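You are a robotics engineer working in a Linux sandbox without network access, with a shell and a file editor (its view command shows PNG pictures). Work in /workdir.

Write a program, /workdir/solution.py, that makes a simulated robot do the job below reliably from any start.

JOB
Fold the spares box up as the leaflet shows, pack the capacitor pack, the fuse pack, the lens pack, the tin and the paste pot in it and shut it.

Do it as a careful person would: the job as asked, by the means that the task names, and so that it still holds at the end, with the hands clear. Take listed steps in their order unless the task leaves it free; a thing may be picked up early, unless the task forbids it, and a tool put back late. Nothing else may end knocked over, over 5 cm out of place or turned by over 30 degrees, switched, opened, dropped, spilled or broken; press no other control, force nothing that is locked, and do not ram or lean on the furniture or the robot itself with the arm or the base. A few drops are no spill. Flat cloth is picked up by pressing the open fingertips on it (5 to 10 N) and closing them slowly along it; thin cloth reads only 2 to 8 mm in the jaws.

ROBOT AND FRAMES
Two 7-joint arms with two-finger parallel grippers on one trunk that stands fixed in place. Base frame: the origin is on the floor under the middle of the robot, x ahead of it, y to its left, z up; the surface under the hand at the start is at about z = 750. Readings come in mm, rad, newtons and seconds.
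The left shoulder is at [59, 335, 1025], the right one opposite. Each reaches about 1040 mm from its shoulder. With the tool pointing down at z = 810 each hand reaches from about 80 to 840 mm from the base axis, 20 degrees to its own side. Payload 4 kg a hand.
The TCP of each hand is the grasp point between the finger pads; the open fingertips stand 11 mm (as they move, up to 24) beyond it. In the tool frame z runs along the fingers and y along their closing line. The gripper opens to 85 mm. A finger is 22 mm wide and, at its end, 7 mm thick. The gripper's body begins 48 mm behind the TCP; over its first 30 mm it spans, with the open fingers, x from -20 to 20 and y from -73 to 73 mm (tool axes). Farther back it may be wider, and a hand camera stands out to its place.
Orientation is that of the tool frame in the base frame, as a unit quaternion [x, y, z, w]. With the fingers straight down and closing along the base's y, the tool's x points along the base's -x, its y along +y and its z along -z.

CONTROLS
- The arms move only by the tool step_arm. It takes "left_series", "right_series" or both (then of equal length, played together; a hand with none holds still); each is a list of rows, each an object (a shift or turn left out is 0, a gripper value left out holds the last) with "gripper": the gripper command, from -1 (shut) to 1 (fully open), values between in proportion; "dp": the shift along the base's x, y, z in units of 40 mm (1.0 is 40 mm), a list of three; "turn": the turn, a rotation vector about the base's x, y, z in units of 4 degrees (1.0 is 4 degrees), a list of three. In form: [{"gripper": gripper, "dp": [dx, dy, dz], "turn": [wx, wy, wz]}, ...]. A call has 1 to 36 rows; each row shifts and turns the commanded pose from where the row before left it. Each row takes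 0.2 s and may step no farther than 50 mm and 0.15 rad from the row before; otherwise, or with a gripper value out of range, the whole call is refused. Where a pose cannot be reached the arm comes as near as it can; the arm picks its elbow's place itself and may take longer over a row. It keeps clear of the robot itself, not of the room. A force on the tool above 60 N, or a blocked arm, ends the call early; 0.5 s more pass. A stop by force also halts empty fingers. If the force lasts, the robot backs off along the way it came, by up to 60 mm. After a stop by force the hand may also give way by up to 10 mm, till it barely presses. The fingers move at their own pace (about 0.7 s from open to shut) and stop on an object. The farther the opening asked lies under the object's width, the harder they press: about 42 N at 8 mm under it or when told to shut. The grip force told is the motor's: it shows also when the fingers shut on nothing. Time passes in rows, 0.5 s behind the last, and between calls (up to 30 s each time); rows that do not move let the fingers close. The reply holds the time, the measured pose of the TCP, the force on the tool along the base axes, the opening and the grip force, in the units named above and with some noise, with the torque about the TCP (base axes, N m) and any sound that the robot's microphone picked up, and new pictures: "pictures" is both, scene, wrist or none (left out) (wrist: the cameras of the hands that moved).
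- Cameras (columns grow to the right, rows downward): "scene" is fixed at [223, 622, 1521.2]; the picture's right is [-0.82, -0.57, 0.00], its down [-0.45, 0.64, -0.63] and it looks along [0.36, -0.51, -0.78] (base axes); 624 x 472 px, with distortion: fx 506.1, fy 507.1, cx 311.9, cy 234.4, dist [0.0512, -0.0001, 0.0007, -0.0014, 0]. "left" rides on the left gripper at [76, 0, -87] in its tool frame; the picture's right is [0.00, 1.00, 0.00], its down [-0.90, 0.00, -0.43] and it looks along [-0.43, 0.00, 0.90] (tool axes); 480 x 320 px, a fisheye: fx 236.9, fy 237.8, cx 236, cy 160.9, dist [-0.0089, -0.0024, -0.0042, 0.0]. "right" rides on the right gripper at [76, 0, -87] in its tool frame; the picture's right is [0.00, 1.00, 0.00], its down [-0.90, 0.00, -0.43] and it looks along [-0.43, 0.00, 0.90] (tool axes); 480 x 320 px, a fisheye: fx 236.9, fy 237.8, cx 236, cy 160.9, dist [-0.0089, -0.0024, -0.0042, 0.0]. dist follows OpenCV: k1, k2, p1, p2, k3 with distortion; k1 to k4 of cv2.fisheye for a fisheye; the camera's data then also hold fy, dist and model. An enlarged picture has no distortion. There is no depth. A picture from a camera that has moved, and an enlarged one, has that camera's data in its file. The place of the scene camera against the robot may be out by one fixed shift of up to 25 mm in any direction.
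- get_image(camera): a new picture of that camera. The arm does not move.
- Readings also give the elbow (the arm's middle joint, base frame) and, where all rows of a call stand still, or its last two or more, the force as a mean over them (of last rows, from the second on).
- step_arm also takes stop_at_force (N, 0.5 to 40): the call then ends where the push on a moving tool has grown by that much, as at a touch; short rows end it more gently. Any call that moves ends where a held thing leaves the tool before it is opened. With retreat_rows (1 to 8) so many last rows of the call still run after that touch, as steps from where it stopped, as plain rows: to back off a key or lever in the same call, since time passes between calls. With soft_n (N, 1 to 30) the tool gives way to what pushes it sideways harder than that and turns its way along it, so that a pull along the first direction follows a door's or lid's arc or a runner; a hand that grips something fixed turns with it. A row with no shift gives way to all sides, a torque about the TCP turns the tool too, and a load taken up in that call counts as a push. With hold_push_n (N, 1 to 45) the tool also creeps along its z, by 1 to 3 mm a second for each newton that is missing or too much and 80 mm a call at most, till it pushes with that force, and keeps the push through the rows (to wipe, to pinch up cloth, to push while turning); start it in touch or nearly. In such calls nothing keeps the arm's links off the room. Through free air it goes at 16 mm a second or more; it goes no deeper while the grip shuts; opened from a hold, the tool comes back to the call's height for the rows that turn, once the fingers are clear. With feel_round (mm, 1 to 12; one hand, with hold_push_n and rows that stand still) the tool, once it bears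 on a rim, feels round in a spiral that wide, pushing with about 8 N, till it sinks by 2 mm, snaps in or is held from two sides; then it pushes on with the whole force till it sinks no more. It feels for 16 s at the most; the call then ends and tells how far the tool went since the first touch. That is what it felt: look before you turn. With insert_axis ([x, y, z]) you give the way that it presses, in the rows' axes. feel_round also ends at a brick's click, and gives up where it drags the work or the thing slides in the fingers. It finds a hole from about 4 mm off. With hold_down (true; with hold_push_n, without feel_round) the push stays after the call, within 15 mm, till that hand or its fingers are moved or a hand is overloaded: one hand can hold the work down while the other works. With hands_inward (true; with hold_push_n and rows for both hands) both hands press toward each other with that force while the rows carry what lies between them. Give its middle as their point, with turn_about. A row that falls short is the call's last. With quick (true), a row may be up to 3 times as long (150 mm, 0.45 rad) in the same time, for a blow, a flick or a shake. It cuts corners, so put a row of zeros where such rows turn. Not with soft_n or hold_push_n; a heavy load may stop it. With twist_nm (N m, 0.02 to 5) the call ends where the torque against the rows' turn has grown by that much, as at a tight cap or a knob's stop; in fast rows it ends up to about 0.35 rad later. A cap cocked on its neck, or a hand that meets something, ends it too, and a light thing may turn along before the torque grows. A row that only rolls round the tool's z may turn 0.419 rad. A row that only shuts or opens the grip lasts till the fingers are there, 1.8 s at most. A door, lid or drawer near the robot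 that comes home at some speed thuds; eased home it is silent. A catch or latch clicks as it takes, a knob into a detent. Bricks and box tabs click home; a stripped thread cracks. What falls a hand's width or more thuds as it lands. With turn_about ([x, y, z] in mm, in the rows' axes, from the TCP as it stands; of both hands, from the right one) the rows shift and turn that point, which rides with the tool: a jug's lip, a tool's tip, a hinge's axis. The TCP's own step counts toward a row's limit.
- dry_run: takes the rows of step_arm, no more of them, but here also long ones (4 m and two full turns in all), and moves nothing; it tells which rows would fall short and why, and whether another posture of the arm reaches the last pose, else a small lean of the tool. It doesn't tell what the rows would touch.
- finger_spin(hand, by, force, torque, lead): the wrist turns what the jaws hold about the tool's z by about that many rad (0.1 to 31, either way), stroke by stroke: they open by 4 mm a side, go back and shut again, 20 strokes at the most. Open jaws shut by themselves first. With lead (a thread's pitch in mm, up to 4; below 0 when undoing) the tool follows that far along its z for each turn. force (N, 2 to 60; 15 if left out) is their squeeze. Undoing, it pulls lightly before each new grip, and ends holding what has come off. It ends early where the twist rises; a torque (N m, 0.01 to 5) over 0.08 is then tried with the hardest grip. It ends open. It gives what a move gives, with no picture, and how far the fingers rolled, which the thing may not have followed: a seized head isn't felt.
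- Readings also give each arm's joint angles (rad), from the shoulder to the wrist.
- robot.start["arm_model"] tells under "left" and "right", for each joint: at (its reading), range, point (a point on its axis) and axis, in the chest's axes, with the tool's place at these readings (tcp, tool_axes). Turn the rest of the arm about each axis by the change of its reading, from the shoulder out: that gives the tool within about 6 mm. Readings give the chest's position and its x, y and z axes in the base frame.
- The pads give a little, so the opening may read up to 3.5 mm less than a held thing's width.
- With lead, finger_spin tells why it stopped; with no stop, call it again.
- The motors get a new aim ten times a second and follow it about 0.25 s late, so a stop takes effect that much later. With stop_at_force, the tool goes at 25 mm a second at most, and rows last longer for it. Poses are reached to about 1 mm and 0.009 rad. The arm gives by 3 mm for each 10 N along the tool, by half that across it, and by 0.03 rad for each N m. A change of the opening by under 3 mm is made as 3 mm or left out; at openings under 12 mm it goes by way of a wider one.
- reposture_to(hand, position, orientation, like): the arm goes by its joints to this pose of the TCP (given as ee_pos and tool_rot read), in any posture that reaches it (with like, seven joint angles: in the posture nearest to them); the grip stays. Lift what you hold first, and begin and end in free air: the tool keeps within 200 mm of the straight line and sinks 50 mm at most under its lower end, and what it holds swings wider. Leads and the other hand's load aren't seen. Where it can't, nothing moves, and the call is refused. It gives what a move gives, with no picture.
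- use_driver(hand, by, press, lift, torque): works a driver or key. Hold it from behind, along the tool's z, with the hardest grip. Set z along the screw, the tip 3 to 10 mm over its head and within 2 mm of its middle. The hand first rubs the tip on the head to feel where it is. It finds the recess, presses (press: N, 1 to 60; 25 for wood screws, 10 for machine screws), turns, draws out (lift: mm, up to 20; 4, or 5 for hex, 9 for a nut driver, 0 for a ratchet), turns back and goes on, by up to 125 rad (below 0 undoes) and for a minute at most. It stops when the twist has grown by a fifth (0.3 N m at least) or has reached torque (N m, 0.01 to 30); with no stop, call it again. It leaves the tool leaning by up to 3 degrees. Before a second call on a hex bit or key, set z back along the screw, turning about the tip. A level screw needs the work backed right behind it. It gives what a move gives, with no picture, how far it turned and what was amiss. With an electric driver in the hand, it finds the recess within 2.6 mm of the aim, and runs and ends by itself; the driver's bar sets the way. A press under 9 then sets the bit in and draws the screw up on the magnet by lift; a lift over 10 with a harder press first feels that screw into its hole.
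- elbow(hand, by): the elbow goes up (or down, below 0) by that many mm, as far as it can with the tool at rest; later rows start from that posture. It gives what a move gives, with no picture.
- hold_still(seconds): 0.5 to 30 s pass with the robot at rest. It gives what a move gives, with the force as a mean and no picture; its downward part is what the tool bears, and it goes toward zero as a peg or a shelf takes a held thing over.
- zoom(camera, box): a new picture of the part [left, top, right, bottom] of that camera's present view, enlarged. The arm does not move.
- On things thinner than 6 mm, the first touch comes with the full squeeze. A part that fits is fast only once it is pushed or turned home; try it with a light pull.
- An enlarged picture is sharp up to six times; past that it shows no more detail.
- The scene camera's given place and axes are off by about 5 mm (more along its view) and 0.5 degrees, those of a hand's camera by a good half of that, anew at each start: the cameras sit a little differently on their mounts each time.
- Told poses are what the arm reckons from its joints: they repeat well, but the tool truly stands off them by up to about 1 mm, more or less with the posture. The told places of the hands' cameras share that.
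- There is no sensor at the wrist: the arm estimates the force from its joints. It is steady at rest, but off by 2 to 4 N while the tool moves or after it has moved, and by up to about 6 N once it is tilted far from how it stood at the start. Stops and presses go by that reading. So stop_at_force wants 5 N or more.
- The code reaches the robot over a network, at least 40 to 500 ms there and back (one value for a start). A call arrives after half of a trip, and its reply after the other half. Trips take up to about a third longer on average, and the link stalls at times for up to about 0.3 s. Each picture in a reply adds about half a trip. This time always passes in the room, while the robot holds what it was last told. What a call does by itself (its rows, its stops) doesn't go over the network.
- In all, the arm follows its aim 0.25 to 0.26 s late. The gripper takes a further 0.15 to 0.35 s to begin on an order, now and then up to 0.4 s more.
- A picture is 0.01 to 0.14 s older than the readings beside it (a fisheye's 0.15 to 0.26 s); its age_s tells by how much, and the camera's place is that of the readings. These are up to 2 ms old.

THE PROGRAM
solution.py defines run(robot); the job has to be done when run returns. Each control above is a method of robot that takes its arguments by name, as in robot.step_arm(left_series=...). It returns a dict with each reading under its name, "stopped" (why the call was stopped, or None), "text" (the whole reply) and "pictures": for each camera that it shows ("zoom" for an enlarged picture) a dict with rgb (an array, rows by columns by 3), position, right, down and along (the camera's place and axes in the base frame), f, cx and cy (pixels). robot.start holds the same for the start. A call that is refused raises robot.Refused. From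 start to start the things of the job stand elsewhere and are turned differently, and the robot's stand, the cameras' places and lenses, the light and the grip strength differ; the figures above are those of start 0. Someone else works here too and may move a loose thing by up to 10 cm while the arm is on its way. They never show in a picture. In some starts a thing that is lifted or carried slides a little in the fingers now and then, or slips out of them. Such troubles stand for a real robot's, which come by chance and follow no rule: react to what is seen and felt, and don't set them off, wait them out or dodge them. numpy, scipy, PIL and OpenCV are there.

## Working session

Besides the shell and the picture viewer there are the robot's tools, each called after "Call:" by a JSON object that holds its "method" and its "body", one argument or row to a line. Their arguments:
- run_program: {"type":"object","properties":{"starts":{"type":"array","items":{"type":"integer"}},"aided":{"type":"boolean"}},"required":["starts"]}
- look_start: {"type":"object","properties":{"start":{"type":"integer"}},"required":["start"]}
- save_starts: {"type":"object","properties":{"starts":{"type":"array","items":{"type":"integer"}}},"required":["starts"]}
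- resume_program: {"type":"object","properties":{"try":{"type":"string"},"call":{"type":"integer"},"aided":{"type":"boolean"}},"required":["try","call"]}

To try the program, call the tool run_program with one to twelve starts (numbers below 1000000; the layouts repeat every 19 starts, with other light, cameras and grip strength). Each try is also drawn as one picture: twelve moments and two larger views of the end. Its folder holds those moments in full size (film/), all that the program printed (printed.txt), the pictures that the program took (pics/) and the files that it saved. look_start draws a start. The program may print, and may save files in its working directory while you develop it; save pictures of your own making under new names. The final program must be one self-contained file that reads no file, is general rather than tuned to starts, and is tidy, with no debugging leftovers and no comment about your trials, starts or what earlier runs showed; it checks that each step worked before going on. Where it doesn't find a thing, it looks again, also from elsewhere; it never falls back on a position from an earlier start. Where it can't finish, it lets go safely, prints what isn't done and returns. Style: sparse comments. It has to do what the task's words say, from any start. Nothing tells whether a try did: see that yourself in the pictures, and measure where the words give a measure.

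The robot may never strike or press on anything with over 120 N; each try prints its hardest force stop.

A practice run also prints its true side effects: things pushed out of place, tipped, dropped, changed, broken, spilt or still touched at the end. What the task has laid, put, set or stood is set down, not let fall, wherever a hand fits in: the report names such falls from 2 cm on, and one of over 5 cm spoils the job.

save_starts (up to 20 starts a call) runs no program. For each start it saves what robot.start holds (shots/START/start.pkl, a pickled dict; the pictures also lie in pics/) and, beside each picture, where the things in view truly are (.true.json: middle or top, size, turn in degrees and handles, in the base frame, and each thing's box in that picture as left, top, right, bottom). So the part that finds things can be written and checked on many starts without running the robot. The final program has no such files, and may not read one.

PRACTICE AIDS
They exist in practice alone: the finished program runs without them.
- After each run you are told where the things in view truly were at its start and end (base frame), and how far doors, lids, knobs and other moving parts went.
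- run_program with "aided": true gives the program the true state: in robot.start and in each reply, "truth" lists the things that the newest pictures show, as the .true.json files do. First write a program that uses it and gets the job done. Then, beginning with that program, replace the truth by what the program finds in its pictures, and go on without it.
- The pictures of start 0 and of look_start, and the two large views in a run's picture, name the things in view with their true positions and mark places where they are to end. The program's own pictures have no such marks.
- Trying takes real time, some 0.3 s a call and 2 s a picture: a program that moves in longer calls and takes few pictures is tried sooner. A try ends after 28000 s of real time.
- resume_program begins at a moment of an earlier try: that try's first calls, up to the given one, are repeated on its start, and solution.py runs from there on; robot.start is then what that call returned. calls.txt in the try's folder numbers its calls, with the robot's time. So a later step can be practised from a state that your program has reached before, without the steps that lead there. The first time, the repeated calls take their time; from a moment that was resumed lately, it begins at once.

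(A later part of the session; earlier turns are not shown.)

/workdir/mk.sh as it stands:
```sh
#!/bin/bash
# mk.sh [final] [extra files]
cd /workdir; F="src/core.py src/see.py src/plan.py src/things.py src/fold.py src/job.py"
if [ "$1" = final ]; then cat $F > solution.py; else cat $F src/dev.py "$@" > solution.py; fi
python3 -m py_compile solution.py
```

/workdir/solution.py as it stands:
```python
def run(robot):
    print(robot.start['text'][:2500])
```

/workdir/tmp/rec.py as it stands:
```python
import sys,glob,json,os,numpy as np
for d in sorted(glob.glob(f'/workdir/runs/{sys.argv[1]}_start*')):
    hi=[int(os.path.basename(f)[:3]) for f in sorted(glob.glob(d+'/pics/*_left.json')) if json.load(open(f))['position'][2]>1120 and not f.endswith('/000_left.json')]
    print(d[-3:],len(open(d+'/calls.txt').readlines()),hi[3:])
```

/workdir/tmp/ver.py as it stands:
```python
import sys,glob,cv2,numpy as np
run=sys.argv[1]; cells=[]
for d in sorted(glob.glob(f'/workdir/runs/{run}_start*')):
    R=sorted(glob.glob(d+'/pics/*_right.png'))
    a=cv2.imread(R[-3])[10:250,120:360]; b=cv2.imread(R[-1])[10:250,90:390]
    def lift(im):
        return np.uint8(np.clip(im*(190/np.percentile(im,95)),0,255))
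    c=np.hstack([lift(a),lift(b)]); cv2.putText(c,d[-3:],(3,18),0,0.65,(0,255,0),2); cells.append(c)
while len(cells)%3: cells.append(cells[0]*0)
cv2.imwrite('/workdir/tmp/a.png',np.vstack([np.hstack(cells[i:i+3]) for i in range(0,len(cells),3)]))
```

Call:
{"method": "resume_program", "body": {
  "try": "075_start538",
  "call": 116
}}

```text
start 538: the program ran to its end; ended at 248 s after 0 calls; force stops 1, the hardest at 60 N; side effects: spares is still touched; picture: runs/078_start538/film.png
truly, at the start (base frame, mm): spares box middle [476.0, 196.0, 752.0], turned -31.0 degrees; capacitor pack middle [591.0, -153.0, 767.0], turned -105.0 degrees; spares box inside top [477.0, 197.0, 753.0], turned -31.0 degrees; fuse pack middle [431.0, -89.0, 764.0], turned -98.0 degrees; lens pack middle [502.0, -166.0, 765.0], turned -107.0 degrees; tin middle [515.0, -101.0, 764.0], turned -96.0 degrees; paste pot middle [417.0, -156.0, 766.0], turned -96.0 degrees; black parts tray middle [508.0, -136.0, 755.0], turned -102.0 degrees; spares box front wall middle [427.0, 116.0, 752.0], turned to -0.0 degrees (shut 90.0, open 0.0); spares box wall top middle [414.0, 94.0, 752.0], turned to 0.0 degrees (shut 90.0, open 0.0); spares box inner wall middle [400.0, 72.0, 752.0], turned to 0.0 degrees (shut 90.0, open 0.0); spares box right front ear middle [532.0, 49.0, 752.0], turned to -0.0 degrees (shut 90.0, open 0.0); spares box right side middle [582.0, 131.0, 752.0], turned to -0.0 degrees (shut 90.0, open 0.0); spares box left front ear middle [320.0, 178.0, 752.0], turned to 0.0 degrees (shut 90.0, open 0.0); spares box left side middle [370.0, 261.0, 752.0], turned to 0.0 degrees (shut 90.0, open 0.0); spares box back wall middle [526.0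, 276.0, 752.0], turned to -0.0 degrees (shut 90.0, open 0.0)
truly, at the end (base frame, mm): spares box middle [454.0, 148.0, 752.0], turned -38.0 degrees; capacitor pack middle [591.0, -153.0, 767.0], turned -105.0 degrees; spares box inside top [456.0, 150.0, 753.0], turned -38.0 degrees; fuse pack middle [431.0, -89.0, 764.0], turned -98.0 degrees; lens pack middle [502.0, -166.0, 765.0], turned -107.0 degrees; tin middle [515.0, -101.0, 764.0], turned -96.0 degrees; paste pot middle [417.0, -156.0, 766.0], turned -96.0 degrees; spares box front wall middle [397.0, 74.0, 752.0], turned to 0.0 degrees (shut 90.0, open 0.0); spares box right front ear middle [470.0, 46.0, 776.0], turned to 82.3 degrees (shut 90.0, open 0.0); spares box left front ear middle [352.0, 138.0, 776.0], turned to 83.1 degrees (shut 90.0, open 0.0); spares box right side middle [536.0, 85.0, 774.0], turned to 86.0 degrees (shut 90.0, open 0.0); spares box wall top middle [381.0, 53.0, 752.0], turned to 0.3 degrees (shut 90.0, open 0.0); spares box inner wall middle [365.0, 33.0, 752.0], turned to 0.5 degrees (shut 90.0, open 0.0); spares box back wall middle [512.0, 223.0, 752.0], turned to 0.1 degrees (shut 90.0, open 0.0); spares box left side middle [373.0, 212.0, 774.0], turned to 86.1 degrees (shut 90.0, open 0.0); spares box right back ear middle [602.0, 145.0, 773.0], turned to -39.2 degrees (shut 90.0, open 0.0)
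truly, parts that move: spares box front wall turns from 90 (shut) to 0 (open) degrees: -0 at the start, -0 to -0 on the way, 0 at the end; spares box wall top turns from 90 (shut) to 0 (open) degrees: 0 at the start, 0 to 0.3 on the way, 0.3 at the end; spares box inner wall turns from 90 (shut) to 0 (open) degrees: 0 at the start, 0 to 0.5 on the way, 0.5 at the end; spares box right front ear turns from 90 (shut) to 0 (open) degrees: -0 at the start, -72.1 to 158.4 on the way, 82.3 at the end; spares box right side turns from 90 (shut) to 0 (open) degrees: -0 at the start, -0 to 158.7 on the way, 86 at the end; spares box left front ear turns from 90 (shut) to 0 (open) degrees: 0 at the start, -70.1 to 159.8 on the way, 83.1 at the end; spares box left side turns from 90 (shut) to 0 (open) degrees: 0 at the start, 0 to 158.1 on the way, 86.1 at the end; spares box back wall turns from 90 (shut) to 0 (open) degrees: -0 at the start, -0.1 to 0.2 on the way, 0.1 at the end
time: 248.2
left_ee_pos: [452.6, 124.5, 779.1]
left_tool_rot: [0.858, 0.453, -0.213, 0.118]
left_contact_force: [-0.7, 0.9, 5.4]
left_wrist_torque: [0.23, 0.11, -0.28]
left_grip_width: 0.0
left_finger_force: 29.0
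left_joint angles: [0.194, 0.813, 0.035, 1.742, -0.618, 0.901, -0.67]
left_elbow: [361.2, 275.8, 1314.2]
right_ee_pos: [272.7, 94.6, 774.1]
right_tool_rot: [0.944, -0.33, -0.005, -0.001]
right_contact_force: [1.6, -1.3, 0.3]
right_wrist_torque: [0.24, 0.33, 0.12]
right_grip_width: 0.0
right_finger_force: 32.3
right_joint angles: [1.258, 0.75, 0.25, 1.756, -0.291, 0.672, -1.517]
right_elbow: [154.0, -57.0, 1331.1]
right joints allow a turn about the tool's z of: [1.92, -5.76]
chest position: [-0.3, -0.0, 1024.9]
chest axes: [[1.0, 0.0, 0.0001], [0.0, 1.0, 0.0], [-0.0001, 0.0, 1.0]]
stops so far: 1, the hardest at 60 N
stopped in row 3 (left hand): the force on the tool passed its limit at 60 N (the readings are from after the stop); the commanded pose is now the measured one
```

Call:
{"method": "resume_program", "body": {
  "try": "075_start538",
  "call": 115
}}

```text
start 538: the program ran to its end; ended at 247 s after 0 calls; force stops 0; side effects: spares is still touched; spares inner is still touched; picture: runs/079_start538/film.png
truly, at the start (base frame, mm): spares box middle [476.0, 196.0, 752.0], turned -31.0 degrees; capacitor pack middle [591.0, -153.0, 767.0], turned -105.0 degrees; spares box inside top [477.0, 197.0, 753.0], turned -31.0 degrees; fuse pack middle [431.0, -89.0, 764.0], turned -98.0 degrees; lens pack middle [502.0, -166.0, 765.0], turned -107.0 degrees; tin middle [515.0, -101.0, 764.0], turned -96.0 degrees; paste pot middle [417.0, -156.0, 766.0], turned -96.0 degrees; black parts tray middle [508.0, -136.0, 755.0], turned -102.0 degrees; spares box front wall middle [427.0, 116.0, 752.0], turned to -0.0 degrees (shut 90.0, open 0.0); spares box wall top middle [414.0, 94.0, 752.0], turned to 0.0 degrees (shut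 90.0, open 0.0); spares box inner wall middle [400.0, 72.0, 752.0], turned to 0.0 degrees (shut 90.0, open 0.0); spares box right front ear middle [532.0, 49.0, 752.0], turned to -0.0 degrees (shut 90.0, open 0.0); spares box right side middle [582.0, 131.0, 752.0], turned to -0.0 degrees (shut 90.0, open 0.0); spares box left front ear middle [320.0, 178.0, 752.0], turned to 0.0 degrees (shut 90.0, open 0.0); spares box left side middle [370.0, 261.0, 752.0], turned to 0.0 degrees (shut 90.0, open 0.0); spares box back wall middle [526.0, 276.0, 752.0], turned to -0.0 degrees (shut 90.0, open 0.0)
truly, at the end (base frame, mm): spares box middle [452.0, 149.0, 752.0], turned -39.0 degrees; capacitor pack middle [591.0, -153.0, 767.0], turned -105.0 degrees; spares box inside top [453.0, 151.0, 753.0], turned -39.0 degrees; fuse pack middle [431.0, -89.0, 764.0], turned -98.0 degrees; lens pack middle [502.0, -166.0, 765.0], turned -107.0 degrees; tin middle [515.0, -101.0, 764.0], turned -96.0 degrees; paste pot middle [417.0, -156.0, 766.0], turned -96.0 degrees; spares box right front ear middle [464.0, 46.0, 776.0], turned to 82.5 degrees (shut 90.0, open 0.0); spares box front wall middle [392.0, 76.0, 752.0], turned to 0.0 degrees (shut 90.0, open 0.0); spares box right side middle [532.0, 84.0, 774.0], turned to 86.0 degrees (shut 90.0, open 0.0); spares box left front ear middle [349.0, 141.0, 776.0], turned to 83.2 degrees (shut 90.0, open 0.0); spares box wall top middle [376.0, 56.0, 752.0], turned to 0.1 degrees (shut 90.0, open 0.0); spares box inner wall middle [360.0, 37.0, 752.0], turned to -0.0 degrees (shut 90.0, open 0.0); spares box back wall middle [512.0, 222.0, 752.0], turned to 0.1 degrees (shut 90.0, open 0.0); spares box left side middle [373.0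, 215.0, 774.0], turned to 86.1 degrees (shut 90.0, open 0.0); spares box right back ear middle [600.0, 142.0, 773.0], turned to -39.3 degrees (shut 90.0, open 0.0)
truly, parts that move: spares box front wall turns from 90 (shut) to 0 (open) degrees: -0 at the start, -0 to -0 on the way, 0 at the end; spares box wall top turns from 90 (shut) to 0 (open) degrees: 0 at the start, 0 to 0.1 on the way, 0.1 at the end; spares box inner wall turns from 90 (shut) to 0 (open) degrees: 0 at the start, 0 to 0 on the way, -0 at the end; spares box right front ear turns from 90 (shut) to 0 (open) degrees: -0 at the start, -72.1 to 158.4 on the way, 82.5 at the end; spares box right side turns from 90 (shut) to 0 (open) degrees: -0 at the start, -0 to 158.7 on the way, 86 at the end; spares box left front ear turns from 90 (shut) to 0 (open) degrees: 0 at the start, -70.1 to 159.8 on the way, 83.2 at the end; spares box left side turns from 90 (shut) to 0 (open) degrees: 0 at the start, 0 to 158.1 on the way, 86.1 at the end; spares box back wall turns from 90 (shut) to 0 (open) degrees: -0 at the start, -0.1 to 0.2 on the way, 0.1 at the end
time: 246.7
left_ee_pos: [451.5, 124.5, 778.5]
left_tool_rot: [0.858, 0.452, -0.214, 0.118]
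left_contact_force: [-1.9, 0.3, 37.8]
left_wrist_torque: [0.42, 0.27, -0.19]
left_grip_width: 0.0
left_finger_force: 29.0
left_joint angles: [0.194, 0.817, 0.033, 1.74, -0.62, 0.902, -0.668]
left_elbow: [362.2, 275.8, 1313.2]
right_ee_pos: [271.2, 96.9, 774.1]
right_tool_rot: [0.944, -0.33, -0.006, -0.002]
right_contact_force: [-13.3, 8.7, 3.5]
right_wrist_torque: [0.25, 0.54, 0.28]
right_grip_width: 0.0
right_finger_force: 30.1
right_joint angles: [1.258, 0.752, 0.246, 1.754, -0.293, 0.67, -1.517]
right_elbow: [154.0, -57.0, 1331.1]
right joints allow a turn about the tool's z of: [1.92, -5.76]
chest position: [-1.0, -0.0, 1024.8]
chest axes: [[1.0, 0.0, 0.0009], [0.0, 1.0, -0.0001], [-0.0009, 0.0001, 1.0]]
```

```bash
cd /workdir && ./mk.sh final && cmp solution.py runs/sol_final3.py && echo "restored final3"
```

```text
restored final3
```

Call:
{"method": "run_program", "body": {
  "starts": [541,542,543]
}}

```text
start 541: the program ran to its end; ended at 704 s after 405 calls; force stops 0; side effects: none; picture: runs/080_start541/film.png
truly, at the start (base frame, mm): spares box middle [425.0, 140.0, 752.0], turned -33.0 degrees; capacitor pack middle [446.0, -188.0, 767.0], turned -65.0 degrees; spares box inside top [426.0, 142.0, 753.0], turned -33.0 degrees; fuse pack middle [281.0, -240.0, 764.0], turned -58.0 degrees; lens pack middle [386.0, -255.0, 765.0], turned -67.0 degrees; tin middle [354.0, -196.0, 764.0], turned -56.0 degrees; paste pot middle [314.0, -301.0, 766.0], turned -56.0 degrees; black parts tray middle [371.0, -227.0, 755.0], turned -62.0 degrees; spares box right side middle [528.0, 72.0, 752.0], turned to -0.0 degrees (shut 90.0, open 0.0); spares box right front ear middle [475.0, -9.0, 752.0], turned to -0.0 degrees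 (shut 90.0, open 0.0); spares box front wall middle [373.0, 62.0, 752.0], turned to -0.0 degrees (shut 90.0, open 0.0); spares box wall top middle [358.0, 40.0, 752.0], turned to -0.0 degrees (shut 90.0, open 0.0); spares box inner wall middle [344.0, 19.0, 752.0], turned to 0.0 degrees (shut 90.0, open 0.0); spares box right back ear middle [580.0, 150.0, 752.0], turned to 0.0 degrees (shut 90.0, open 0.0); spares box back wall middle [477.0, 219.0, 752.0], turned to -0.0 degrees (shut 90.0, open 0.0); spares box left side middle [321.0, 209.0, 752.0], turned to 0.0 degrees (shut 90.0, open 0.0)
truly, at the end (base frame, mm): spares box inside top [467.0, 110.0, 753.0], turned -16.0 degrees; black parts tray middle [371.0, -227.0, 755.0], turned -62.0 degrees; yellow cloth middle [654.0, 472.0, 772.0], its own corners [[544.0, 441.0, 751.0], [667.0, 436.0, 751.0], [698.0, 553.0, 751.0], [625.0, 418.0, 772.0]], 18% lying open; spares box left back ear middle [412.0, 195.0, 774.0], turned to 89.3 degrees (shut 90.0, open 0.0); spares box back wall middle [487.0, 178.0, 774.0], turned to 87.3 degrees (shut 90.0, open 0.0); spares box left lid wing middle [376.0, 139.0, 778.0], turned to 93.0 degrees (shut 90.0, open 0.0); spares box left side middle [369.0, 136.0, 774.0], turned to 89.4 degrees (shut 90.0, open 0.0); spares box lid middle [469.0, 115.0, 795.0], turned to 94.1 degrees (shut 90.0, open 0.0)
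truly, parts that move: spares box right side turns from 90 (shut) to 0 (open) degrees: -0 at the start, -0 to 159.3 on the way, 91.4 at the end; spares box right front ear turns from 90 (shut) to 0 (open) degrees: -0 at the start, -74.1 to 156.4 on the way, 89.6 at the end; spares box front wall turns from 90 (shut) to 0 (open) degrees: -0 at the start, -0 to 90.6 on the way, 89.4 at the end; spares box wall top turns from 90 (shut) to 0 (open) degrees: -0 at the start, -0 to 99.3 on the way, 86 at the end; spares box inner wall turns from 90 (shut) to 0 (open) degrees: 0 at the start, 0 to 108.9 on the way, 93.1 at the end; spares box right back ear turns from 90 (shut) to 0 (open) degrees: 0 at the start, -74 to 163.1 on the way, 89.4 at the end; spares box back wall turns from 90 (shut) to 0 (open) degrees: -0 at the start, -0.3 to 90.6 on the way, 87.3 at the end; spares box left side turns from 90 (shut) to 0 (open) degrees: 0 at the start, 0 to 158.2 on the way, 89.4 at the end

start 542: the program ran to its end; ended at 730 s after 402 calls; force stops 0; side effects: none; picture: runs/080_start542/film.png
truly, at the start (base frame, mm): spares box middle [509.0, 153.0, 752.0], turned -91.0 degrees; capacitor pack middle [701.0, -226.0, 767.0], turned -133.0 degrees; spares box inside top [511.0, 153.0, 753.0], turned -91.0 degrees; fuse pack middle [591.0, -93.0, 764.0], turned -126.0 degrees; lens pack middle [616.0, -195.0, 765.0], turned -135.0 degrees; tin middle [659.0, -144.0, 764.0], turned -124.0 degrees; paste pot middle [546.0, -145.0, 766.0], turned -124.0 degrees; spares box back wall middle [604.0, 152.0, 752.0], turned to -0.0 degrees (shut 90.0, open 0.0); spares box front wall middle [415.0, 155.0, 752.0], turned to -0.0 degrees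 (shut 90.0, open 0.0); spares box left side middle [511.0, 277.0, 752.0], turned to 0.0 degrees (shut 90.0, open 0.0); spares box wall top middle [389.0, 155.0, 752.0], turned to -0.0 degrees (shut 90.0, open 0.0); black parts tray middle [636.0, -171.0, 755.0], turned -130.0 degrees; spares box left back ear middle [605.0, 276.0, 752.0], turned to 0.0 degrees (shut 90.0, open 0.0); spares box right side middle [508.0, 29.0, 752.0], turned to 0.0 degrees (shut 90.0, open 0.0); spares box left front ear middle [414.0, 279.0, 752.0], turned to -0.0 degrees (shut 90.0, open 0.0); spares box inner wall middle [364.0, 155.0, 752.0], turned to -0.0 degrees (shut 90.0, open 0.0)
truly, at the end (base frame, mm): spares box inside top [506.0, 117.0, 753.0], turned -15.0 degrees; black parts tray middle [636.0, -172.0, 755.0], turned -130.0 degrees; spares box back wall middle [524.0, 186.0, 774.0], turned to 87.3 degrees (shut 90.0, open 0.0); spares box left lid wing middle [413.0, 145.0, 778.0], turned to 90.6 degrees (shut 90.0, open 0.0); spares box left side middle [407.0, 141.0, 774.0], turned to 90.5 degrees (shut 90.0, open 0.0); spares box lid middle [507.0, 122.0, 795.0], turned to 94.0 degrees (shut 90.0, open 0.0)
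truly, parts that move: spares box back wall turns from 90 (shut) to 0 (open) degrees: -0 at the start, -0.6 to 90.6 on the way, 87.3 at the end; spares box front wall turns from 90 (shut) to 0 (open) degrees: -0 at the start, -0 to 90.6 on the way, 89.3 at the end; spares box left side turns from 90 (shut) to 0 (open) degrees: 0 at the start, 0 to 159.4 on the way, 90.5 at the end; spares box wall top turns from 90 (shut) to 0 (open) degrees: -0 at the start, -0 to 99.3 on the way, 89.8 at the end; spares box left back ear turns from 90 (shut) to 0 (open) degrees: 0 at the start, -74.2 to 162 on the way, 89.4 at the end; spares box right side turns from 90 (shut) to 0 (open) degrees: 0 at the start, 0 to 159 on the way, 89.2 at the end; spares box left front ear turns from 90 (shut) to 0 (open) degrees: -0 at the start, -74.2 to 155.4 on the way, 89.6 at the end; spares box inner wall turns from 90 (shut) to 0 (open) degrees: -0 at the start, -0 to 108.8 on the way, 89.3 at the end

start 543: the program ran to its end; ended at 718 s after 407 calls; force stops 0; side effects: none; picture: runs/080_start543/film.png
truly, at the start (base frame, mm): spares box middle [546.0, 248.0, 752.0], turned 14.0 degrees; capacitor pack middle [478.0, -234.0, 767.0], turned -176.0 degrees; spares box inside top [546.0, 250.0, 753.0], turned 14.0 degrees; fuse pack middle [489.0, -62.0, 764.0], turned -169.0 degrees; lens pack middle [438.0, -153.0, 765.0], turned -178.0 degrees; tin middle [504.0, -146.0, 764.0], turned -167.0 degrees; paste pot middle [421.0, -70.0, 766.0], turned -167.0 degrees; black parts tray middle [468.0, -150.0, 755.0], turned -173.0 degrees; spares box left side middle [425.0, 219.0, 752.0], turned to -0.0 degrees (shut 90.0, open 0.0); spares box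 left back ear middle [404.0, 310.0, 752.0], turned to 0.0 degrees (shut 90.0, open 0.0); spares box back wall middle [524.0, 340.0, 752.0], turned to 0.0 degrees (shut 90.0, open 0.0); spares box left front ear middle [448.0, 125.0, 752.0], turned to -0.0 degrees (shut 90.0, open 0.0); spares box front wall middle [568.0, 157.0, 752.0], turned to -0.0 degrees (shut 90.0, open 0.0); spares box left lid wing middle [391.0, 402.0, 752.0], turned to 0.0 degrees (shut 90.0, open 0.0); spares box lid middle [503.0, 426.0, 752.0], turned to -0.0 degrees (shut 90.0, open 0.0); spares box wall top middle [574.0, 131.0, 752.0], turned to 0.0 degrees (shut 90.0, open 0.0)
truly, at the end (base frame, mm): spares box middle [452.0, 172.0, 752.0], turned -40.0 degrees; spares box inside top [453.0, 173.0, 753.0], turned -40.0 degrees; black parts tray middle [468.0, -150.0, 755.0], turned -173.0 degrees; spares box left side middle [374.0, 238.0, 774.0], turned to 89.1 degrees (shut 90.0, open 0.0); spares box back wall middle [499.0, 227.0, 774.0], turned to 87.1 degrees (shut 90.0, open 0.0); spares box lid middle [456.0, 177.0, 797.0], turned to 92.3 degrees (shut 90.0, open 0.0); yellow cloth middle [704.0, 572.0, 772.0], its own corners [[594.0, 541.0, 751.0], [717.0, 536.0, 751.0], [748.0, 653.0, 751.0], [675.0, 518.0, 772.0]], 18% lying open; spares box wall top middle [407.0, 120.0, 797.0], turned to 85.0 degrees (shut 90.0, open 0.0); spares box lid flap middle [413.0, 126.0, 780.0], turned to 87.0 degrees (shut 90.0, open 0.0); spares box front wall middle [405.0, 117.0, 774.0], turned to 89.4 degrees (shut 90.0, open 0.0)
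truly, parts that move: spares box left side turns from 90 (shut) to 0 (open) degrees: -0 at the start, -0 to 155.3 on the way, 89.1 at the end; spares box left back ear turns from 90 (shut) to 0 (open) degrees: 0 at the start, -61.1 to 159.8 on the way, 89.3 at the end; spares box back wall turns from 90 (shut) to 0 (open) degrees: 0 at the start, -0.6 to 90.6 on the way, 87.1 at the end; spares box left front ear turns from 90 (shut) to 0 (open) degrees: -0 at the start, -61.1 to 156.4 on the way, 89.6 at the end; spares box front wall turns from 90 (shut) to 0 (open) degrees: -0 at the start, -0 to 90.6 on the way, 89.4 at the end; spares box left lid wing turns from 90 (shut) to 0 (open) degrees: 0 at the start, 0 to 154.2 on the way, 89.1 at the end; spares box lid turns from 90 (shut) to 0 (open) degrees: -0 at the start, -0.1 to 92.3 on the way, 92.3 at the end; spares box wall top turns from 90 (shut) to 0 (open) degrees: 0 at the start, 0 to 98.5 on the way, 85 at the end
```

```bash
cd /workdir && for s in 541 542 543; do echo "$s printed: [$(cat runs/080_start$s/printed.txt)]"; done; python3 tmp/rec.py 080; python3 tmp/ver.py 080; cmp solution.py runs/sol_final3.py && echo SAME
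```

```text
541 printed: []
542 printed: []
543 printed: []
541 405 []
542 402 []
543 407 []
SAME
```

View /workdir/tmp/a.png

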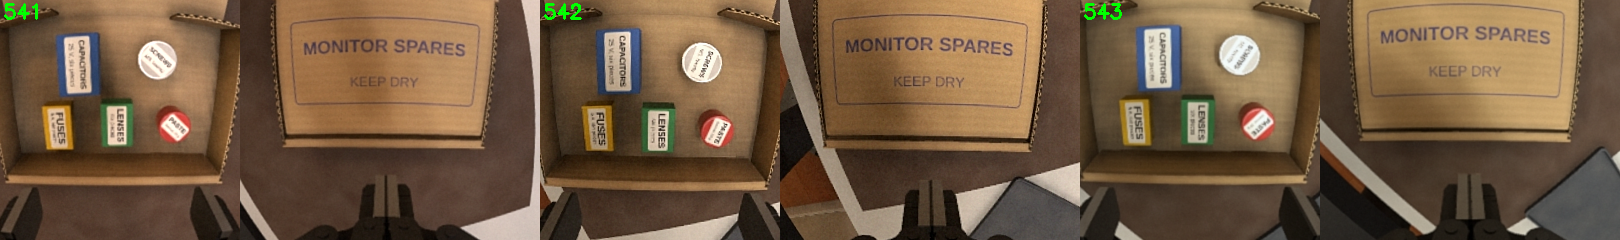

